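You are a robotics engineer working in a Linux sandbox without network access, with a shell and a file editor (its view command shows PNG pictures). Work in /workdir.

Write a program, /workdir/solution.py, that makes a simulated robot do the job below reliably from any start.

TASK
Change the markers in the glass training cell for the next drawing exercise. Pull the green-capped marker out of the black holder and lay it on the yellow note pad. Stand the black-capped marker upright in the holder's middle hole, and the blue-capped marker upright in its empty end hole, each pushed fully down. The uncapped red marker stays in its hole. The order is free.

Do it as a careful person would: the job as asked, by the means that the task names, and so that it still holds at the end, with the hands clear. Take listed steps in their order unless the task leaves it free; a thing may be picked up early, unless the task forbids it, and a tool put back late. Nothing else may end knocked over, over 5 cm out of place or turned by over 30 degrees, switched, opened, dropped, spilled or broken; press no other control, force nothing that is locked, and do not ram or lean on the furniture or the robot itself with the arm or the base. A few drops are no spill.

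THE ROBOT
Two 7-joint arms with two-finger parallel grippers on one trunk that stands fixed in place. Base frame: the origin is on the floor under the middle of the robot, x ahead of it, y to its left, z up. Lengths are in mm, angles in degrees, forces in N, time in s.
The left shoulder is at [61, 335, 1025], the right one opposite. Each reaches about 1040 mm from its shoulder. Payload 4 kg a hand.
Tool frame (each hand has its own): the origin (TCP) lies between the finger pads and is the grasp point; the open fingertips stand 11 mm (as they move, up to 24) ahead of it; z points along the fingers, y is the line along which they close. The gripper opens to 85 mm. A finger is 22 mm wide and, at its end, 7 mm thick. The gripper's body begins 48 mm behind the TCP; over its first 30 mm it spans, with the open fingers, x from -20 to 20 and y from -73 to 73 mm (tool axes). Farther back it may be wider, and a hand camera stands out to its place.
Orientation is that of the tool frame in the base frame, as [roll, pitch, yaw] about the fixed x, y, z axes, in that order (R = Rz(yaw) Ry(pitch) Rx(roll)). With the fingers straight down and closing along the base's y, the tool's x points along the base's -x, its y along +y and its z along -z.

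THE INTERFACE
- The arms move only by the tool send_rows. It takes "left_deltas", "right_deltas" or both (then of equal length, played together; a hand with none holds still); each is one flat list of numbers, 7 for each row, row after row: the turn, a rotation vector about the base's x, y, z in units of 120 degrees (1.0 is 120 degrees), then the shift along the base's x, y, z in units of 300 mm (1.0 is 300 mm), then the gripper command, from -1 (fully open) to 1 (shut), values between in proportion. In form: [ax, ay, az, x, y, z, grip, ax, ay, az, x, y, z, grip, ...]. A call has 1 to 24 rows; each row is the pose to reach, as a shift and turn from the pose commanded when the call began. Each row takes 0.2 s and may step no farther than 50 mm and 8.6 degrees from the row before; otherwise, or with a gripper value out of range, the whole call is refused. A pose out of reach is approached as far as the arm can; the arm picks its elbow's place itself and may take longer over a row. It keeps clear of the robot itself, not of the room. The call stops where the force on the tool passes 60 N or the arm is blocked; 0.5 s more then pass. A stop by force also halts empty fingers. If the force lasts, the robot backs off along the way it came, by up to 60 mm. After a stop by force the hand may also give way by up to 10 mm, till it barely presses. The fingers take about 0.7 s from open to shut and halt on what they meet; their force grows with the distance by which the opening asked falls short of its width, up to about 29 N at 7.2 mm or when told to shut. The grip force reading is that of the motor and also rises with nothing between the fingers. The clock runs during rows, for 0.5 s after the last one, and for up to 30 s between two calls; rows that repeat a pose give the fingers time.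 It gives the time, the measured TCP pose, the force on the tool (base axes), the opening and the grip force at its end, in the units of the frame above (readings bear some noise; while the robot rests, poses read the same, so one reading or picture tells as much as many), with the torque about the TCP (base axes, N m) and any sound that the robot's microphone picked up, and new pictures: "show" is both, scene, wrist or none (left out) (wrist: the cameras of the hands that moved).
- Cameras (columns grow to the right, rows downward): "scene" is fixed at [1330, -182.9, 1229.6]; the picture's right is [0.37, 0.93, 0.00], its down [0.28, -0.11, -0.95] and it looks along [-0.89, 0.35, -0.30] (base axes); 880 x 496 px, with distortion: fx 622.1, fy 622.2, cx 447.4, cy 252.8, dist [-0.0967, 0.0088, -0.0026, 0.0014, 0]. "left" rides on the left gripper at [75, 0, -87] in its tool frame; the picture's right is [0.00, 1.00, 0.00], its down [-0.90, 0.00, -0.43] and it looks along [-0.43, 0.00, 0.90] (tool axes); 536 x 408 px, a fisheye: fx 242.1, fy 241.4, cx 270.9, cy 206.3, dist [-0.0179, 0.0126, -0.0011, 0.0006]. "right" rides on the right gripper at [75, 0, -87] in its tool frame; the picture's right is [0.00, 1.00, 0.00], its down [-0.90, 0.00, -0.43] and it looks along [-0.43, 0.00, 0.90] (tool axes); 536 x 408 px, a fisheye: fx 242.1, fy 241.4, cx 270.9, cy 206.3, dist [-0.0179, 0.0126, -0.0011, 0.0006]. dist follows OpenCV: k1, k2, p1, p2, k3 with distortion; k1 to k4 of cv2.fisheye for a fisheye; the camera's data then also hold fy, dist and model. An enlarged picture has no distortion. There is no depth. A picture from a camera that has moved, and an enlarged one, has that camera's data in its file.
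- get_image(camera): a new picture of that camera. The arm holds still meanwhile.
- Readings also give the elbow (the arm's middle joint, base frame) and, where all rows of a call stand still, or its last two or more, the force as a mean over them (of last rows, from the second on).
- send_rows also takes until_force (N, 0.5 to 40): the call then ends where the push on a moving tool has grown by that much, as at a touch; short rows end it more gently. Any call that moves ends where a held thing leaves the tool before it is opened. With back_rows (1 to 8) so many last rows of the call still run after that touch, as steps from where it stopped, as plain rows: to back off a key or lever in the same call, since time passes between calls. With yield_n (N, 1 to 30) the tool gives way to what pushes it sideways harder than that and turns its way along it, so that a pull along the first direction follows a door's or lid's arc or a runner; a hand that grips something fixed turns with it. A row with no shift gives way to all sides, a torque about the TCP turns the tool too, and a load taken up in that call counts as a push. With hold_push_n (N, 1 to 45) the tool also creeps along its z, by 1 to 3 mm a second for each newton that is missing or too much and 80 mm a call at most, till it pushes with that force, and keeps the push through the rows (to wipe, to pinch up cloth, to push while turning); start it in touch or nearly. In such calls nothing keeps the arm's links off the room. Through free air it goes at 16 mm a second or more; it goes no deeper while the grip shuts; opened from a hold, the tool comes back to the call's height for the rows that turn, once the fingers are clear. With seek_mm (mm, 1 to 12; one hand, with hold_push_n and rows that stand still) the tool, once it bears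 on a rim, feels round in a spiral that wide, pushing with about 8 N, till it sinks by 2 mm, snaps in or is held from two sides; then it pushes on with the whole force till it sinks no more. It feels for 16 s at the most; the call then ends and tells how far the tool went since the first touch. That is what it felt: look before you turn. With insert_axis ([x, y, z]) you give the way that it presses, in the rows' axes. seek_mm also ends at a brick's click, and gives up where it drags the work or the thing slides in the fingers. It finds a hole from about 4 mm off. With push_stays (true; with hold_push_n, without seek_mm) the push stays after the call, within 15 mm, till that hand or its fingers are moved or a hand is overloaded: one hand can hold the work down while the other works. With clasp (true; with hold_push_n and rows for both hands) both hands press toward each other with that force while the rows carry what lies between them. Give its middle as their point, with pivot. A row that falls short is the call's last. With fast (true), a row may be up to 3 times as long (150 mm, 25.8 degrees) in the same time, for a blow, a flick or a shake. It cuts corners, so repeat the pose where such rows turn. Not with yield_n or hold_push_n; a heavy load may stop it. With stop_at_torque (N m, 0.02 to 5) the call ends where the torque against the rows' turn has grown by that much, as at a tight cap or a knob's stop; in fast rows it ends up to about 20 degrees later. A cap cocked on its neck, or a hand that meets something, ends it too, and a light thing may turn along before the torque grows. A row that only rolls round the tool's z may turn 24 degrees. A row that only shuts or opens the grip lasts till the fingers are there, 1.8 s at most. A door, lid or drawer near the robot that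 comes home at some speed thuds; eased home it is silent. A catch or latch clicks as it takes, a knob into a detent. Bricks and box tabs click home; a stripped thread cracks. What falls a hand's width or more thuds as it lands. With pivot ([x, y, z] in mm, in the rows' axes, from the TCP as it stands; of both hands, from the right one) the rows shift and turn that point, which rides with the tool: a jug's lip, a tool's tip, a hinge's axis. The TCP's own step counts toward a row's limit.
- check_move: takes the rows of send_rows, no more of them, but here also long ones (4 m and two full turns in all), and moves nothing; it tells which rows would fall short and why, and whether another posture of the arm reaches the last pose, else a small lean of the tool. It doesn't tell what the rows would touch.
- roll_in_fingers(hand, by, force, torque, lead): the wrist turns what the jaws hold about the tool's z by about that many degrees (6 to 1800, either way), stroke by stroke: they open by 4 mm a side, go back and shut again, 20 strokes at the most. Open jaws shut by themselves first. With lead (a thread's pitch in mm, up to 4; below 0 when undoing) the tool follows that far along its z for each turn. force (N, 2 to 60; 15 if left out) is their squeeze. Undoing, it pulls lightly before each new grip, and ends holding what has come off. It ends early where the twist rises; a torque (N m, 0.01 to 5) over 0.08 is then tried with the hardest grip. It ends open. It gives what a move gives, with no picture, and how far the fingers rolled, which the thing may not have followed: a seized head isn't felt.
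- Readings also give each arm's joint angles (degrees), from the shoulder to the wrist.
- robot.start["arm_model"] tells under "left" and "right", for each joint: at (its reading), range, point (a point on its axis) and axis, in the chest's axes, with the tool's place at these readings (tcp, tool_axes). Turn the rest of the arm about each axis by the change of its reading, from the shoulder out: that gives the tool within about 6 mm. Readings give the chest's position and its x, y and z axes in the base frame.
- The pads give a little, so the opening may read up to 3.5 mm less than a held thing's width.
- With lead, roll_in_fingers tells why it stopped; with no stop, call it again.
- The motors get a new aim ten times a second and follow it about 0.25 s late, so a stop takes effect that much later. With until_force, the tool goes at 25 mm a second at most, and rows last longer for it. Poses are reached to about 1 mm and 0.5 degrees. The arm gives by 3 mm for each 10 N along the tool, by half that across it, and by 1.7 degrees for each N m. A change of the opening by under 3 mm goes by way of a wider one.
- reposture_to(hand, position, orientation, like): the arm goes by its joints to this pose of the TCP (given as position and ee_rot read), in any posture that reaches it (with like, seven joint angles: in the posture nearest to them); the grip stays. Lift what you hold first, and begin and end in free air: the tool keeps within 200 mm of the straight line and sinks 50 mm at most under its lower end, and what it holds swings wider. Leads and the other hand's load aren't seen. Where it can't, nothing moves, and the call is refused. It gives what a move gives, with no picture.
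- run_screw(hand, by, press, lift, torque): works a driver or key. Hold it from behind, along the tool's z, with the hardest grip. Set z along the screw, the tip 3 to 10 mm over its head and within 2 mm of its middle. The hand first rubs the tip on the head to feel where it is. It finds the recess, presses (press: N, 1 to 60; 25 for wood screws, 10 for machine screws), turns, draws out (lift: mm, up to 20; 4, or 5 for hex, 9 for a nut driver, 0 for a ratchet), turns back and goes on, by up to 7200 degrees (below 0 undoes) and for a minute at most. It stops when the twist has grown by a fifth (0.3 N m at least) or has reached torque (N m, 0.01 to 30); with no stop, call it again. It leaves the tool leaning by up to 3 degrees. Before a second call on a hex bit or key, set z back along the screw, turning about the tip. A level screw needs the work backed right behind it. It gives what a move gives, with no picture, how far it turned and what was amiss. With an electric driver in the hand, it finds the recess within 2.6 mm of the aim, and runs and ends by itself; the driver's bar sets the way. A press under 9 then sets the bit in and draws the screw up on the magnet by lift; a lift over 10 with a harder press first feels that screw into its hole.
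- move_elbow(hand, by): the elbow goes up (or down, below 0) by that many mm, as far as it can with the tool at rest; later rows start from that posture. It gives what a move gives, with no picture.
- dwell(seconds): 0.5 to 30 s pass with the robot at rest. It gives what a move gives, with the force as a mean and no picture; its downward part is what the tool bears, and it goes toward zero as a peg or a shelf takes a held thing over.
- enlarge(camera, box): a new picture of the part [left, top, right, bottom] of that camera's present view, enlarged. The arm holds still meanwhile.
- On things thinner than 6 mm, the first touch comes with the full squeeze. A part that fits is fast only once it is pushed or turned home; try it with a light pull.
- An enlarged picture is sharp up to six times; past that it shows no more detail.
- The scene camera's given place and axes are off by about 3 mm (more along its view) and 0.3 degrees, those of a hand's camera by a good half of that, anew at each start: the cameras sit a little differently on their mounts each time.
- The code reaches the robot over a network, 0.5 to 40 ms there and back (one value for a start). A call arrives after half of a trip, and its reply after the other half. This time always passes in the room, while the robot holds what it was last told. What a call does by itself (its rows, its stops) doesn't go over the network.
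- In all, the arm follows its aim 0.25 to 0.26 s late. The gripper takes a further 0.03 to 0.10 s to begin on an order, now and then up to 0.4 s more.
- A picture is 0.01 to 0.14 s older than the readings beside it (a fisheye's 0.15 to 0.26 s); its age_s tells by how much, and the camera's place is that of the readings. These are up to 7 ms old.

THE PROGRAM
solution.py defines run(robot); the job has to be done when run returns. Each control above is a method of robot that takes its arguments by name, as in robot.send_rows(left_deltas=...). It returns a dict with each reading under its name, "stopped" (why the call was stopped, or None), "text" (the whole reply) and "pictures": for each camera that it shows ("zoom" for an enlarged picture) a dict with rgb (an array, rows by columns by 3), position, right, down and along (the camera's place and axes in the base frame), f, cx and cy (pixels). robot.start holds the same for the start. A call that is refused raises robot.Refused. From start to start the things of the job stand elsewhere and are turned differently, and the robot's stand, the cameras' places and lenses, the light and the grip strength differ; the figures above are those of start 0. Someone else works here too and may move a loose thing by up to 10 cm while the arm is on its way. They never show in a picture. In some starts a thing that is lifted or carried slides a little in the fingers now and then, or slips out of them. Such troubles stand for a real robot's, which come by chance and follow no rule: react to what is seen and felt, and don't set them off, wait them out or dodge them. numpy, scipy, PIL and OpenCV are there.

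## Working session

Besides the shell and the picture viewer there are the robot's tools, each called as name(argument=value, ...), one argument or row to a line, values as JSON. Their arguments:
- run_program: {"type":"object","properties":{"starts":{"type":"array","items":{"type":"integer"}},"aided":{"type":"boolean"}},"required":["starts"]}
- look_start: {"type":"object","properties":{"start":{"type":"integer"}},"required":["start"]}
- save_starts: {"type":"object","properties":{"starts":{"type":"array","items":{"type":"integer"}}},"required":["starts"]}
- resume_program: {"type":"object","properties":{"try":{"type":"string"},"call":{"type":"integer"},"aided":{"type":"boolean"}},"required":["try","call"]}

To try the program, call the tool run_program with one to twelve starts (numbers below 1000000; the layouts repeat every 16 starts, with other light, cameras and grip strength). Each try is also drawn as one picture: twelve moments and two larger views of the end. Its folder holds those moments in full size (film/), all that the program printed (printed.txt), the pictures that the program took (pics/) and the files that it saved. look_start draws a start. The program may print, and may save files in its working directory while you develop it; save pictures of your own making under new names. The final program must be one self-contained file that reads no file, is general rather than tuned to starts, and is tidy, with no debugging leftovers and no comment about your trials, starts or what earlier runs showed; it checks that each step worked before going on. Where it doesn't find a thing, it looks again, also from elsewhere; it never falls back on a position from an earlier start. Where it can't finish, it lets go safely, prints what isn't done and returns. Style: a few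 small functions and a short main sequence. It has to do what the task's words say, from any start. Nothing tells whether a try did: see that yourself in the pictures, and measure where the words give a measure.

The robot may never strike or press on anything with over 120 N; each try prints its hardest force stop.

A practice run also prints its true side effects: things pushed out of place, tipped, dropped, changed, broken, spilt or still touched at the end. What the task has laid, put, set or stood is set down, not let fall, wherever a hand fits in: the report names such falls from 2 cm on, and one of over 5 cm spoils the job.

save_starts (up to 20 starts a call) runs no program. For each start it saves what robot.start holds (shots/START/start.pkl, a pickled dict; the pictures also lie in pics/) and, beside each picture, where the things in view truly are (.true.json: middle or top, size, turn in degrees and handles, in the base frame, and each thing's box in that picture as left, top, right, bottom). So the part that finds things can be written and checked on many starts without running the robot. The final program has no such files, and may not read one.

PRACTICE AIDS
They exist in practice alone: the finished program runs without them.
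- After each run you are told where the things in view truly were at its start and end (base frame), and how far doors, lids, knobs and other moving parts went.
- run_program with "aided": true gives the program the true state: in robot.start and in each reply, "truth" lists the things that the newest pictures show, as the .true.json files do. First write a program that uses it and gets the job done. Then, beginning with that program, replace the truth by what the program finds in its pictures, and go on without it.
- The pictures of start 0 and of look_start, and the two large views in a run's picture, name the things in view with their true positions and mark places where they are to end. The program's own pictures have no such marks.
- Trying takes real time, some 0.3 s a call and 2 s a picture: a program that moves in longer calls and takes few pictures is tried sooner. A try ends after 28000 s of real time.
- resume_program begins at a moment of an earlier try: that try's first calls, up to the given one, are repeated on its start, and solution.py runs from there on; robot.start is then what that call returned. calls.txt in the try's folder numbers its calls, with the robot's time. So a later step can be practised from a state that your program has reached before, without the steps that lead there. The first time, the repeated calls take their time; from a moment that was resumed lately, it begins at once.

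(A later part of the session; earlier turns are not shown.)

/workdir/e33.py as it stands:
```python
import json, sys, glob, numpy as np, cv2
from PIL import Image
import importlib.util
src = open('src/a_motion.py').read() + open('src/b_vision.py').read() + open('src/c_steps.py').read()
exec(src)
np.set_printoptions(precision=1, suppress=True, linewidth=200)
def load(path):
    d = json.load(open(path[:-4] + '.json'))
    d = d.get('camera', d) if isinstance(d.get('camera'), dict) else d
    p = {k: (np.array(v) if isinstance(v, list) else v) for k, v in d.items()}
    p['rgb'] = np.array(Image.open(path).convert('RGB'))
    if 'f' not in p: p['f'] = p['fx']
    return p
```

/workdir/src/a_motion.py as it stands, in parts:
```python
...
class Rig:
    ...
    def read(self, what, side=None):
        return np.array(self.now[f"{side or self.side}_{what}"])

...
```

run_program(
  starts=[5001,5002,5003,5004,5005,5006,5007,5008,5009,5010,5011,5012],
)

```text
start 5001: the program ran to its end; ended at 319 s after 157 calls; force stops 0; side effects: none; picture: runs/037_start5001/film.png
truly, at the start (base frame, mm): green marker middle [739.0, 281.0, 943.0], turned 180.0 degrees; note pad middle [632.0, -90.0, 850.0], turned 103.0 degrees; black marker middle [672.0, 255.0, 851.0], turned 159.0 degrees; black marker holder second hole top [778.0, 281.0, 877.0], turned -179.0 degrees; blue marker middle [766.0, 122.0, 851.0], turned -90.0 degrees; black marker holder third hole top [739.0, 281.0, 877.0], turned -179.0 degrees; cell door middle [251.0, 401.0, 1227.0], turned to 105.0 degrees (shut 0.0, open 110.0); cell door handle middle [-15.0, 518.0, 1170.0], turned to 0.0 degrees (shut 0.0, open 90.0)
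truly, at the end (base frame, mm): green marker middle [637.0, -92.0, 859.0], turned -102.0 degrees; note pad middle [632.0, -90.0, 850.0], turned 103.0 degrees; black marker middle [776.0, 281.0, 943.0], turned -114.0 degrees; black marker holder second hole top [778.0, 281.0, 877.0], turned -179.0 degrees; blue marker middle [738.0, 279.0, 943.0], turned -110.0 degrees; black marker holder third hole top [739.0, 281.0, 877.0], turned -179.0 degrees; cell door middle [251.0, 401.0, 1227.0], turned to 105.0 degrees (shut 0.0, open 110.0); cell door handle middle [-15.0, 518.0, 1170.0], turned to 0.0 degrees (shut 0.0, open 90.0)
truly, parts that move: cell door turns from 0 (shut) to 110 (open) degrees: 105 at the start, 105 to 105 on the way, 105 at the end; cell door handle turns from 0 (shut) to 90 (open) degrees: 0 at the start, 0 to 0 on the way, 0 at the end; toy car wheel turns from 0 (shut) to 360 (open) degrees: 0 at the start, 0 to 0 on the way, 0 at the end; controller main switch turns from 0 (shut) to 90 (open) degrees: 90 at the start, 90 to 90 on the way, 90 at the end; toy car wheel turns from 0 (shut) to 360 (open) degrees: 0 at the start, 0 to 0 on the way, 0 at the end; toy car wheel turns from 0 (shut) to 360 (open) degrees: 0 at the start, 0 to 0 on the way, 0 at the end
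Done.

start 5002: the program ran to its end; ended at 395 s after 192 calls; force stops 0; side effects: none; picture: runs/037_start5002/film.png
truly, at the start (base frame, mm): green marker middle [686.0, -288.0, 943.0], turned 135.0 degrees; note pad middle [427.0, -479.0, 850.0], turned 73.0 degrees; black marker middle [621.0, -259.0, 851.0], turned 114.0 degrees; black marker holder second hole top [714.0, -315.0, 877.0], turned 136.0 degrees; blue marker middle [593.0, -420.0, 851.0], turned -135.0 degrees; cell door middle [426.0, 141.0, 1227.0], turned to 105.0 degrees (shut 0.0, open 110.0); marker cap middle [634.0, -458.0, 852.0], turned -135.0 degrees; marker cap middle [686.0, -288.0, 999.0], turned 135.0 degrees; marker cap middle [571.0, -285.0, 852.0], turned 114.0 degrees; peg middle [599.0, -690.0, 863.0], turned 135.0 degrees; peg middle [563.0, -738.0, 863.0], turned 135.0 degrees; red marker middle [741.0, -342.0, 943.0], turned 135.0 degrees; black marker holder middle [722.0, -323.0, 876.0], turned 136.0 degrees; peg middle [647.0, -726.0, 863.0], turned 135.0 degrees; practice block middle [782.0, -502.0, 876.0], turned 122.0 degrees; peg board middle [629.0, -750.0, 852.0], turned 143.0 degrees
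truly, at the end (base frame, mm): green marker middle [423.0, -480.0, 859.0], turned 103.0 degrees; note pad middle [427.0, -479.0, 850.0], turned 73.0 degrees; black marker middle [712.0, -317.0, 943.0], turned -110.0 degrees; blue marker middle [684.0, -289.0, 943.0], turned 133.0 degrees; cell door middle [426.0, 141.0, 1227.0], turned to 105.0 degrees (shut 0.0, open 110.0); cell door handle middle [320.0, 412.0, 1170.0], turned to 0.0 degrees (shut 0.0, open 90.0)
truly, parts that move: cell door turns from 0 (shut) to 110 (open) degrees: 105 at the start, 105 to 105 on the way, 105 at the end; cell door handle turns from 0 (shut) to 90 (open) degrees: 0 at the start, 0 to 0 on the way, 0 at the end; toy car wheel turns from 0 (shut) to 360 (open) degrees: 0 at the start, 0 to 0 on the way, 0 at the end
Trouble: the marker slipped out of the fingers
Trouble: the marker slipped out of the fingers
Done.

start 5003: the program ran to its end; ended at 311 s after 148 calls; force stops 0; side effects: none; picture: runs/037_start5003/film.png
truly, at the start (base frame, mm): green marker middle [739.0, 281.0, 943.0], turned 180.0 degrees; note pad middle [764.0, 19.0, 848.0], turned 90.0 degrees; black marker middle [672.0, 255.0, 851.0], turned 159.0 degrees; black marker holder second hole top [778.0, 281.0, 877.0], turned -179.0 degrees; blue marker middle [766.0, 122.0, 851.0], turned -90.0 degrees; black marker holder third hole top [739.0, 281.0, 877.0], turned -179.0 degrees; cell door middle [251.0, 401.0, 1227.0], turned to 105.0 degrees (shut 0.0, open 110.0); cell door handle middle [-15.0, 518.0, 1170.0], turned to 0.0 degrees (shut 0.0, open 90.0)
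truly, at the end (base frame, mm): green marker middle [769.0, 19.0, 857.0], turned -88.0 degrees; note pad middle [765.0, 19.0, 848.0], turned 90.0 degrees; black marker middle [778.0, 280.0, 943.0], turned -115.0 degrees; black marker holder second hole top [778.0, 281.0, 877.0], turned -179.0 degrees; blue marker middle [739.0, 281.0, 943.0], turned -113.0 degrees; black marker holder third hole top [739.0, 281.0, 877.0], turned -179.0 degrees; cell door middle [251.0, 401.0, 1227.0], turned to 105.0 degrees (shut 0.0, open 110.0); cell door handle middle [-15.0, 518.0, 1170.0], turned to 0.0 degrees (shut 0.0, open 90.0)
truly, parts that move: cell door turns from 0 (shut) to 110 (open) degrees: 105 at the start, 105 to 105 on the way, 105 at the end; cell door handle turns from 0 (shut) to 90 (open) degrees: 0 at the start, 0 to 0 on the way, 0 at the end; toy car wheel turns from 0 (shut) to 360 (open) degrees: 0 at the start, 0 to 0 on the way, 0 at the end; toy car wheel turns from 0 (shut) to 360 (open) degrees: 0 at the start, 0 to 0 on the way, 0 at the end; toy car wheel turns from 0 (shut) to 360 (open) degrees: 0 at the start, 0 to 0 on the way, 0 at the end; toy car wheel turns from 0 (shut) to 360 (open) degrees: 0 at the start, 0 to 0 on the way, 0 at the end; controller main switch turns from 0 (shut) to 90 (open) degrees: 90 at the start, 90 to 90 on the way, 90 at the end
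Done.

start 5004: the program ran to its end; ended at 358 s after 179 calls; force stops 0; side effects: none; picture: runs/037_start5004/film.png
truly, at the start (base frame, mm): green marker middle [689.0, 331.0, 943.0], turned 180.0 degrees; note pad middle [627.0, 8.0, 850.0], turned 142.0 degrees; black marker middle [622.0, 305.0, 851.0], turned 159.0 degrees; black marker holder second hole top [728.0, 332.0, 877.0], turned -179.0 degrees; blue marker middle [716.0, 172.0, 851.0], turned -90.0 degrees; black marker holder third hole top [689.0, 331.0, 877.0], turned -179.0 degrees; cell door middle [201.0, 451.0, 1227.0], turned to 105.0 degrees (shut 0.0, open 110.0); marker cap middle [689.0, 331.0, 999.0], turned 180.0 degrees; marker cap middle [605.0, 252.0, 852.0], turned 159.0 degrees
truly, at the end (base frame, mm): green marker middle [629.0, 1.0, 859.0], turned 174.0 degrees; note pad middle [627.0, 8.0, 850.0], turned 142.0 degrees; black marker middle [729.0, 332.0, 943.0], turned -114.0 degrees; black marker holder second hole top [728.0, 332.0, 877.0], turned -179.0 degrees; blue marker middle [690.0, 332.0, 943.0], turned -54.0 degrees; black marker holder third hole top [689.0, 331.0, 877.0], turned -179.0 degrees; cell door middle [201.0, 451.0, 1227.0], turned to 105.0 degrees (shut 0.0, open 110.0)
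truly, parts that move: cell door turns from 0 (shut) to 110 (open) degrees: 105 at the start, 105 to 105 on the way, 105 at the end; toy car wheel turns from 0 (shut) to 360 (open) degrees: 0 at the start, 0 to 0 on the way, 0 at the end; toy car wheel turns from 0 (shut) to 360 (open) degrees: 0 at the start, 0 to 0 on the way, 0 at the end; toy car wheel turns from 0 (shut) to 360 (open) degrees: 0 at the start, 0 to 0 on the way, 0 at the end; controller main switch turns from 0 (shut) to 90 (open) degrees: 90 at the start, 90 to 90 on the way, 90 at the end
Trouble: the marker slipped out of the fingers
Done.

start 5005: the program ran to its end; ended at 288 s after 139 calls; force stops 0; side effects: none; picture: runs/037_start5005/film.png
truly, at the start (base frame, mm): green marker middle [739.0, 381.0, 943.0], turned 180.0 degrees; note pad middle [755.0, 18.0, 848.0], turned -161.0 degrees; black marker middle [672.0, 355.0, 851.0], turned 159.0 degrees; black marker holder second hole top [778.0, 381.0, 877.0], turned -179.0 degrees; blue marker middle [766.0, 222.0, 851.0], turned -90.0 degrees; black marker holder third hole top [739.0, 381.0, 877.0], turned -179.0 degrees; cell door middle [251.0, 501.0, 1227.0], turned to 105.0 degrees (shut 0.0, open 110.0); marker cap middle [739.0, 381.0, 999.0], turned 180.0 degrees; marker cap middle [655.0, 302.0, 852.0], turned 159.0 degrees; marker cap middle [752.0, 426.0, 852.0], turned 89.0 degrees
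truly, at the end (base frame, mm): green marker middle [759.0, 17.0, 857.0], turned -130.0 degrees; note pad middle [755.0, 17.0, 848.0], turned -161.0 degrees; black marker middle [777.0, 381.0, 943.0], turned -117.0 degrees; black marker holder second hole top [778.0, 381.0, 877.0], turned -179.0 degrees; blue marker middle [738.0, 381.0, 943.0], turned -99.0 degrees; black marker holder third hole top [739.0, 381.0, 877.0], turned -179.0 degrees; cell door middle [251.0, 501.0, 1227.0], turned to 105.0 degrees (shut 0.0, open 110.0)
truly, parts that move: cell door turns from 0 (shut) to 110 (open) degrees: 105 at the start, 105 to 105 on the way, 105 at the end; toy car wheel turns from 0 (shut) to 360 (open) degrees: 0 at the start, 0 to 0 on the way, 0 at the end; toy car wheel turns from 0 (shut) to 360 (open) degrees: 0 at the start, 0 to 0 on the way, 0 at the end; toy car wheel turns from 0 (shut) to 360 (open) degrees: 0 at the start, 0 to 0 on the way, 0 at the end; toy car wheel turns from 0 (shut) to 360 (open) degrees: 0 at the start, 0 to 0 on the way, 0 at the end
Done.

start 5006: the program ran to its end; ended at 245 s after 116 calls; force stops 0; side effects: none; picture: runs/037_start5006/film.png
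truly, at the start (base frame, mm): green marker middle [689.0, 331.0, 943.0], turned 180.0 degrees; note pad middle [683.0, -69.0, 848.0], turned 43.0 degrees; black marker middle [622.0, 305.0, 851.0], turned 159.0 degrees; black marker holder second hole top [728.0, 332.0, 877.0], turned -179.0 degrees; blue marker middle [716.0, 172.0, 851.0], turned -90.0 degrees; black marker holder third hole top [689.0, 331.0, 877.0], turned -179.0 degrees; cell door middle [201.0, 451.0, 1227.0], turned to 105.0 degrees (shut 0.0, open 110.0); cell door handle middle [-65.0, 568.0, 1170.0], turned to 0.0 degrees (shut 0.0, open 90.0); marker cap middle [605.0, 252.0, 852.0], turned 159.0 degrees
truly, at the end (base frame, mm): green marker middle [685.0, -70.0, 857.0], turned -151.0 degrees; note pad middle [683.0, -70.0, 848.0], turned 43.0 degrees; black marker middle [729.0, 333.0, 943.0], turned -113.0 degrees; black marker holder second hole top [728.0, 332.0, 877.0], turned -179.0 degrees; blue marker middle [690.0, 332.0, 943.0], turned -99.0 degrees; black marker holder third hole top [689.0, 331.0, 877.0], turned -179.0 degrees; cell door middle [201.0, 451.0, 1227.0], turned to 105.0 degrees (shut 0.0, open 110.0)
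truly, parts that move: cell door turns from 0 (shut) to 110 (open) degrees: 105 at the start, 105 to 105 on the way, 105 at the end; cell door handle turns from 0 (shut) to 90 (open) degrees: 0 at the start, 0 to 0 on the way, 0 at the end; toy car wheel turns from 0 (shut) to 360 (open) degrees: 0 at the start, 0 to 0 on the way, 0 at the end; toy car wheel turns from 0 (shut) to 360 (open) degrees: 0 at the start, 0 to 0 on the way, 0 at the end; toy car wheel turns from 0 (shut) to 360 (open) degrees: 0 at the start, 0 to 0 on the way, 0 at the end; toy car wheel turns from 0 (shut) to 360 (open) degrees: 0 at the start, 0 to 0 on the way, 0 at the end
Done.

start 5007: the program ran to its end; ended at 292 s after 141 calls; force stops 0; side effects: none; picture: runs/037_start5007/film.png
truly, at the start (base frame, mm): green marker middle [689.0, 281.0, 943.0], turned -180.0 degrees; note pad middle [601.0, -66.0, 850.0], turned -111.0 degrees; black marker middle [622.0, 256.0, 851.0], turned 159.0 degrees; black marker holder second hole top [728.0, 282.0, 877.0], turned -179.0 degrees; blue marker middle [716.0, 122.0, 851.0], turned -90.0 degrees; black marker holder third hole top [689.0, 281.0, 877.0], turned -179.0 degrees; cell door middle [201.0, 401.0, 1227.0], turned to 105.0 degrees (shut 0.0, open 110.0); marker cap middle [689.0, 281.0, 999.0], turned -180.0 degrees
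truly, at the end (base frame, mm): green marker middle [605.0, -65.0, 859.0], turned -137.0 degrees; note pad middle [600.0, -67.0, 850.0], turned -111.0 degrees; black marker middle [727.0, 282.0, 943.0], turned -114.0 degrees; black marker holder second hole top [728.0, 282.0, 877.0], turned -179.0 degrees; blue marker middle [688.0, 281.0, 943.0], turned -99.0 degrees; black marker holder third hole top [689.0, 281.0, 877.0], turned -179.0 degrees; cell door middle [201.0, 401.0, 1227.0], turned to 105.0 degrees (shut 0.0, open 110.0); cell door handle middle [-65.0, 518.0, 1170.0], turned to 0.0 degrees (shut 0.0, open 90.0)
truly, parts that move: cell door turns from 0 (shut) to 110 (open) degrees: 105 at the start, 105 to 105 on the way, 105 at the end; toy car wheel turns from 0 (shut) to 360 (open) degrees: 0 at the start, 0 to 0 on the way, 0 at the end; toy car wheel turns from 0 (shut) to 360 (open) degrees: 0 at the start, 0 to 0 on the way, 0 at the end; toy car wheel turns from 0 (shut) to 360 (open) degrees: 0 at the start, 0 to 0 on the way, 0 at the end; toy car wheel turns from 0 (shut) to 360 (open) degrees: 0 at the start, 0 to 0 on the way, 0 at the end; cell door handle turns from 0 (shut) to 90 (open) degrees: 0 at the start, 0 to 0 on the way, 0 at the end
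Done.

start 5008: the program ran to its end; ended at 308 s after 145 calls; force stops 0; side effects: none; picture: runs/037_start5008/film.png
truly, at the start (base frame, mm): green marker middle [739.0, 281.0, 943.0], turned 180.0 degrees; note pad middle [695.0, -80.0, 850.0], turned 108.0 degrees; black marker middle [672.0, 255.0, 851.0], turned 159.0 degrees; black marker holder second hole top [778.0, 281.0, 877.0], turned -179.0 degrees; blue marker middle [766.0, 122.0, 851.0], turned -90.0 degrees; black marker holder third hole top [739.0, 281.0, 877.0], turned -179.0 degrees; cell door middle [251.0, 401.0, 1227.0], turned to 105.0 degrees (shut 0.0, open 110.0); marker cap middle [739.0, 281.0, 999.0], turned 180.0 degrees; marker cap middle [655.0, 202.0, 852.0], turned 159.0 degrees
truly, at the end (base frame, mm): green marker middle [697.0, -78.0, 859.0], turned -98.0 degrees; note pad middle [695.0, -80.0, 850.0], turned 108.0 degrees; black marker middle [778.0, 280.0, 943.0], turned -113.0 degrees; black marker holder second hole top [778.0, 281.0, 877.0], turned -179.0 degrees; blue marker middle [739.0, 281.0, 943.0], turned -111.0 degrees; black marker holder third hole top [739.0, 281.0, 877.0], turned -179.0 degrees; cell door middle [251.0, 401.0, 1227.0], turned to 105.0 degrees (shut 0.0, open 110.0)
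truly, parts that move: cell door turns from 0 (shut) to 110 (open) degrees: 105 at the start, 105 to 105 on the way, 105 at the end; toy car wheel turns from 0 (shut) to 360 (open) degrees: 0 at the start, 0 to 0 on the way, 0 at the end; toy car wheel turns from 0 (shut) to 360 (open) degrees: 0 at the start, 0 to 0 on the way, 0 at the end; toy car wheel turns from 0 (shut) to 360 (open) degrees: 0 at the start, 0 to 0 on the way, 0 at the end; controller main switch turns from 0 (shut) to 90 (open) degrees: 90 at the start, 90 to 90 on the way, 90 at the end
Done.

start 5009: the program ran to its end; ended at 263 s after 125 calls; force stops 0; side effects: none; picture: runs/037_start5009/film.png
truly, at the start (base frame, mm): green marker middle [689.0, 331.0, 943.0], turned 180.0 degrees; note pad middle [637.0, -30.0, 850.0], turned 137.0 degrees; black marker middle [622.0, 305.0, 851.0], turned 159.0 degrees; black marker holder second hole top [728.0, 332.0, 877.0], turned -179.0 degrees; blue marker middle [716.0, 172.0, 851.0], turned -90.0 degrees; black marker holder third hole top [689.0, 331.0, 877.0], turned -179.0 degrees; cell door middle [201.0, 451.0, 1227.0], turned to 105.0 degrees (shut 0.0, open 110.0); marker cap middle [689.0, 331.0, 999.0], turned 180.0 degrees; marker cap middle [605.0, 252.0, 852.0], turned 159.0 degrees
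truly, at the end (base frame, mm): green marker middle [637.0, -32.0, 859.0], turned -73.0 degrees; note pad middle [637.0, -30.0, 850.0], turned 137.0 degrees; black marker middle [726.0, 330.0, 943.0], turned -112.0 degrees; black marker holder second hole top [728.0, 331.0, 877.0], turned -179.0 degrees; blue marker middle [688.0, 329.0, 943.0], turned -98.0 degrees; black marker holder third hole top [689.0, 331.0, 877.0], turned -179.0 degrees; cell door middle [201.0, 451.0, 1227.0], turned to 105.0 degrees (shut 0.0, open 110.0)
truly, parts that move: cell door turns from 0 (shut) to 110 (open) degrees: 105 at the start, 105 to 105 on the way, 105 at the end; toy car wheel turns from 0 (shut) to 360 (open) degrees: 0 at the start, 0 to 0 on the way, 0 at the end; toy car wheel turns from 0 (shut) to 360 (open) degrees: 0 at the start, 0 to 0 on the way, 0 at the end; toy car wheel turns from 0 (shut) to 360 (open) degrees: 0 at the start, 0 to 0 on the way, 0 at the end; toy car wheel turns from 0 (shut) to 360 (open) degrees: 0 at the start, 0 to 0 on the way, 0 at the end
Done.

start 5010: the program ran to its end; ended at 303 s after 143 calls; force stops 0; side effects: none; picture: runs/037_start5010/film.png
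truly, at the start (base frame, mm): green marker middle [689.0, 281.0, 943.0], turned -180.0 degrees; note pad middle [709.0, -132.0, 848.0], turned 129.0 degrees; black marker middle [622.0, 256.0, 851.0], turned 159.0 degrees; black marker holder second hole top [728.0, 282.0, 877.0], turned -179.0 degrees; blue marker middle [716.0, 122.0, 851.0], turned -90.0 degrees; black marker holder third hole top [689.0, 281.0, 877.0], turned -179.0 degrees; cell door middle [201.0, 401.0, 1227.0], turned to 105.0 degrees (shut 0.0, open 110.0); marker cap middle [605.0, 202.0, 852.0], turned 159.0 degrees; marker cap middle [689.0, 281.0, 999.0], turned -180.0 degrees
truly, at the end (base frame, mm): green marker middle [715.0, -127.0, 857.0], turned -80.0 degrees; note pad middle [708.0, -128.0, 848.0], turned 130.0 degrees; black marker middle [728.0, 282.0, 943.0], turned -114.0 degrees; black marker holder second hole top [728.0, 282.0, 877.0], turned -179.0 degrees; blue marker middle [689.0, 281.0, 943.0], turned -98.0 degrees; black marker holder third hole top [689.0, 281.0, 877.0], turned -179.0 degrees; cell door middle [201.0, 401.0, 1227.0], turned to 105.0 degrees (shut 0.0, open 110.0); cell door handle middle [-65.0, 518.0, 1170.0], turned to 0.0 degrees (shut 0.0, open 90.0)
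truly, parts that move: cell door turns from 0 (shut) to 110 (open) degrees: 105 at the start, 105 to 105 on the way, 105 at the end; toy car wheel turns from 0 (shut) to 360 (open) degrees: 0 at the start, 0 to 0 on the way, 0 at the end; toy car wheel turns from 0 (shut) to 360 (open) degrees: 0 at the start, 0 to 0 on the way, 0 at the end; toy car wheel turns from 0 (shut) to 360 (open) degrees: 0 at the start, 0 to 0 on the way, 0 at the end; toy car wheel turns from 0 (shut) to 360 (open) degrees: 0 at the start, 0 to 0 on the way, 0 at the end; cell door handle turns from 0 (shut) to 90 (open) degrees: 0 at the start, 0 to 0 on the way, 0 at the end
Done.

start 5011: the program ran to its end; ended at 306 s after 146 calls; force stops 0; side effects: none; picture: runs/037_start5011/film.png
truly, at the start (base frame, mm): green marker middle [739.0, 381.0, 943.0], turned 180.0 degrees; note pad middle [667.0, 35.0, 850.0], turned 75.0 degrees; black marker middle [672.0, 355.0, 851.0], turned 159.0 degrees; black marker holder second hole top [778.0, 381.0, 877.0], turned -179.0 degrees; blue marker middle [766.0, 222.0, 851.0], turned -90.0 degrees; black marker holder third hole top [739.0, 381.0, 877.0], turned -179.0 degrees; cell door middle [251.0, 501.0, 1227.0], turned to 105.0 degrees (shut 0.0, open 110.0); cell door handle middle [-15.0, 618.0, 1170.0], turned to 0.0 degrees (shut 0.0, open 90.0)
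truly, at the end (base frame, mm): green marker middle [667.0, 32.0, 859.0], turned -134.0 degrees; note pad middle [667.0, 35.0, 850.0], turned 75.0 degrees; black marker middle [776.0, 380.0, 943.0], turned -114.0 degrees; black marker holder second hole top [778.0, 381.0, 877.0], turned -179.0 degrees; blue marker middle [739.0, 379.0, 943.0], turned -117.0 degrees; black marker holder third hole top [739.0, 381.0, 877.0], turned -179.0 degrees; cell door middle [251.0, 501.0, 1227.0], turned to 105.0 degrees (shut 0.0, open 110.0)
truly, parts that move: cell door turns from 0 (shut) to 110 (open) degrees: 105 at the start, 105 to 105 on the way, 105 at the end; cell door handle turns from 0 (shut) to 90 (open) degrees: 0 at the start, 0 to 0 on the way, 0 at the end; toy car wheel turns from 0 (shut) to 360 (open) degrees: 0 at the start, 0 to 0 on the way, 0 at the end; toy car wheel turns from 0 (shut) to 360 (open) degrees: 0 at the start, 0 to 0 on the way, 0 at the end; toy car wheel turns from 0 (shut) to 360 (open) degrees: 0 at the start, 0 to 0 on the way, 0 at the end; toy car wheel turns from 0 (shut) to 360 (open) degrees: 0 at the start, 0 to 0 on the way, 0 at the end
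Done.

start 5012: the program ran to its end; ended at 423 s after 211 calls; force stops 0; side effects: none; picture: runs/037_start5012/film.png
truly, at the start (base frame, mm): green marker middle [739.0, 331.0, 943.0], turned 180.0 degrees; note pad middle [624.0, -21.0, 850.0], turned 19.0 degrees; black marker middle [672.0, 305.0, 851.0], turned 159.0 degrees; black marker holder second hole top [778.0, 331.0, 877.0], turned -179.0 degrees; blue marker middle [766.0, 172.0, 851.0], turned -90.0 degrees; black marker holder third hole top [739.0, 331.0, 877.0], turned -179.0 degrees; cell door middle [251.0, 451.0, 1227.0], turned to 105.0 degrees (shut 0.0, open 110.0); marker cap middle [655.0, 252.0, 852.0], turned 159.0 degrees
truly, at the end (base frame, mm): green marker middle [624.0, -28.0, 859.0], turned -160.0 degrees; note pad middle [624.0, -21.0, 850.0], turned 19.0 degrees; black marker middle [778.0, 332.0, 943.0], turned -113.0 degrees; black marker holder second hole top [778.0, 331.0, 877.0], turned -179.0 degrees; blue marker middle [741.0, 332.0, 943.0], turned 173.0 degrees; black marker holder third hole top [739.0, 331.0, 877.0], turned -179.0 degrees; cell door middle [251.0, 451.0, 1227.0], turned to 105.0 degrees (shut 0.0, open 110.0)
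truly, parts that move: cell door turns from 0 (shut) to 110 (open) degrees: 105 at the start, 105 to 105 on the way, 105 at the end; toy car wheel turns from 0 (shut) to 360 (open) degrees: 0 at the start, 0 to 0 on the way, 0 at the end; toy car wheel turns from 0 (shut) to 360 (open) degrees: 0 at the start, 0 to 0 on the way, 0 at the end; toy car wheel turns from 0 (shut) to 360 (open) degrees: 0 at the start, 0 to 0 on the way, 0 at the end; toy car wheel turns from 0 (shut) to 360 (open) degrees: 0 at the start, 0 to 0 on the way, 0 at the end; controller main switch turns from 0 (shut) to 90 (open) degrees: 90 at the start, 90 to 90 on the way, 90 at the end; cell door handle turns from 0 (shut) to 90 (open) degrees: 0 at the start, 0 to 0 on the way, 0 at the end
Trouble: the marker slipped out of the fingers
Trouble: the marker slipped out of the fingers
Done.
```

```bash
cd /workdir && cat > sheet.py <<'E'
import sys, glob, numpy as np
from PIL import Image, ImageDraw
exec(open('/workdir/e33.py').read())
import os
tiles=[]
for r in sorted(glob.glob(f'runs/{sys.argv[1]}_start*')):
    f=sorted(glob.glob(r+'/pics/*_left.png')+glob.glob(r+'/pics/*_right.png'), key=lambda n:int(os.path.basename(n).split('_')[0]))[-1]
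    im=Image.open(f).convert('RGB').crop((10,0,490,270)).resize((400,225))
    ImageDraw.Draw(im).text((4,210), r[-4:], fill=(255,0,0)); tiles.append(np.array(im))
Image.fromarray(np.vstack([np.hstack(tiles[i:i+4]) for i in range(0,12,4)])).save('sheet.png')
E
python sheet.py 037
```

```text
(no output)
```

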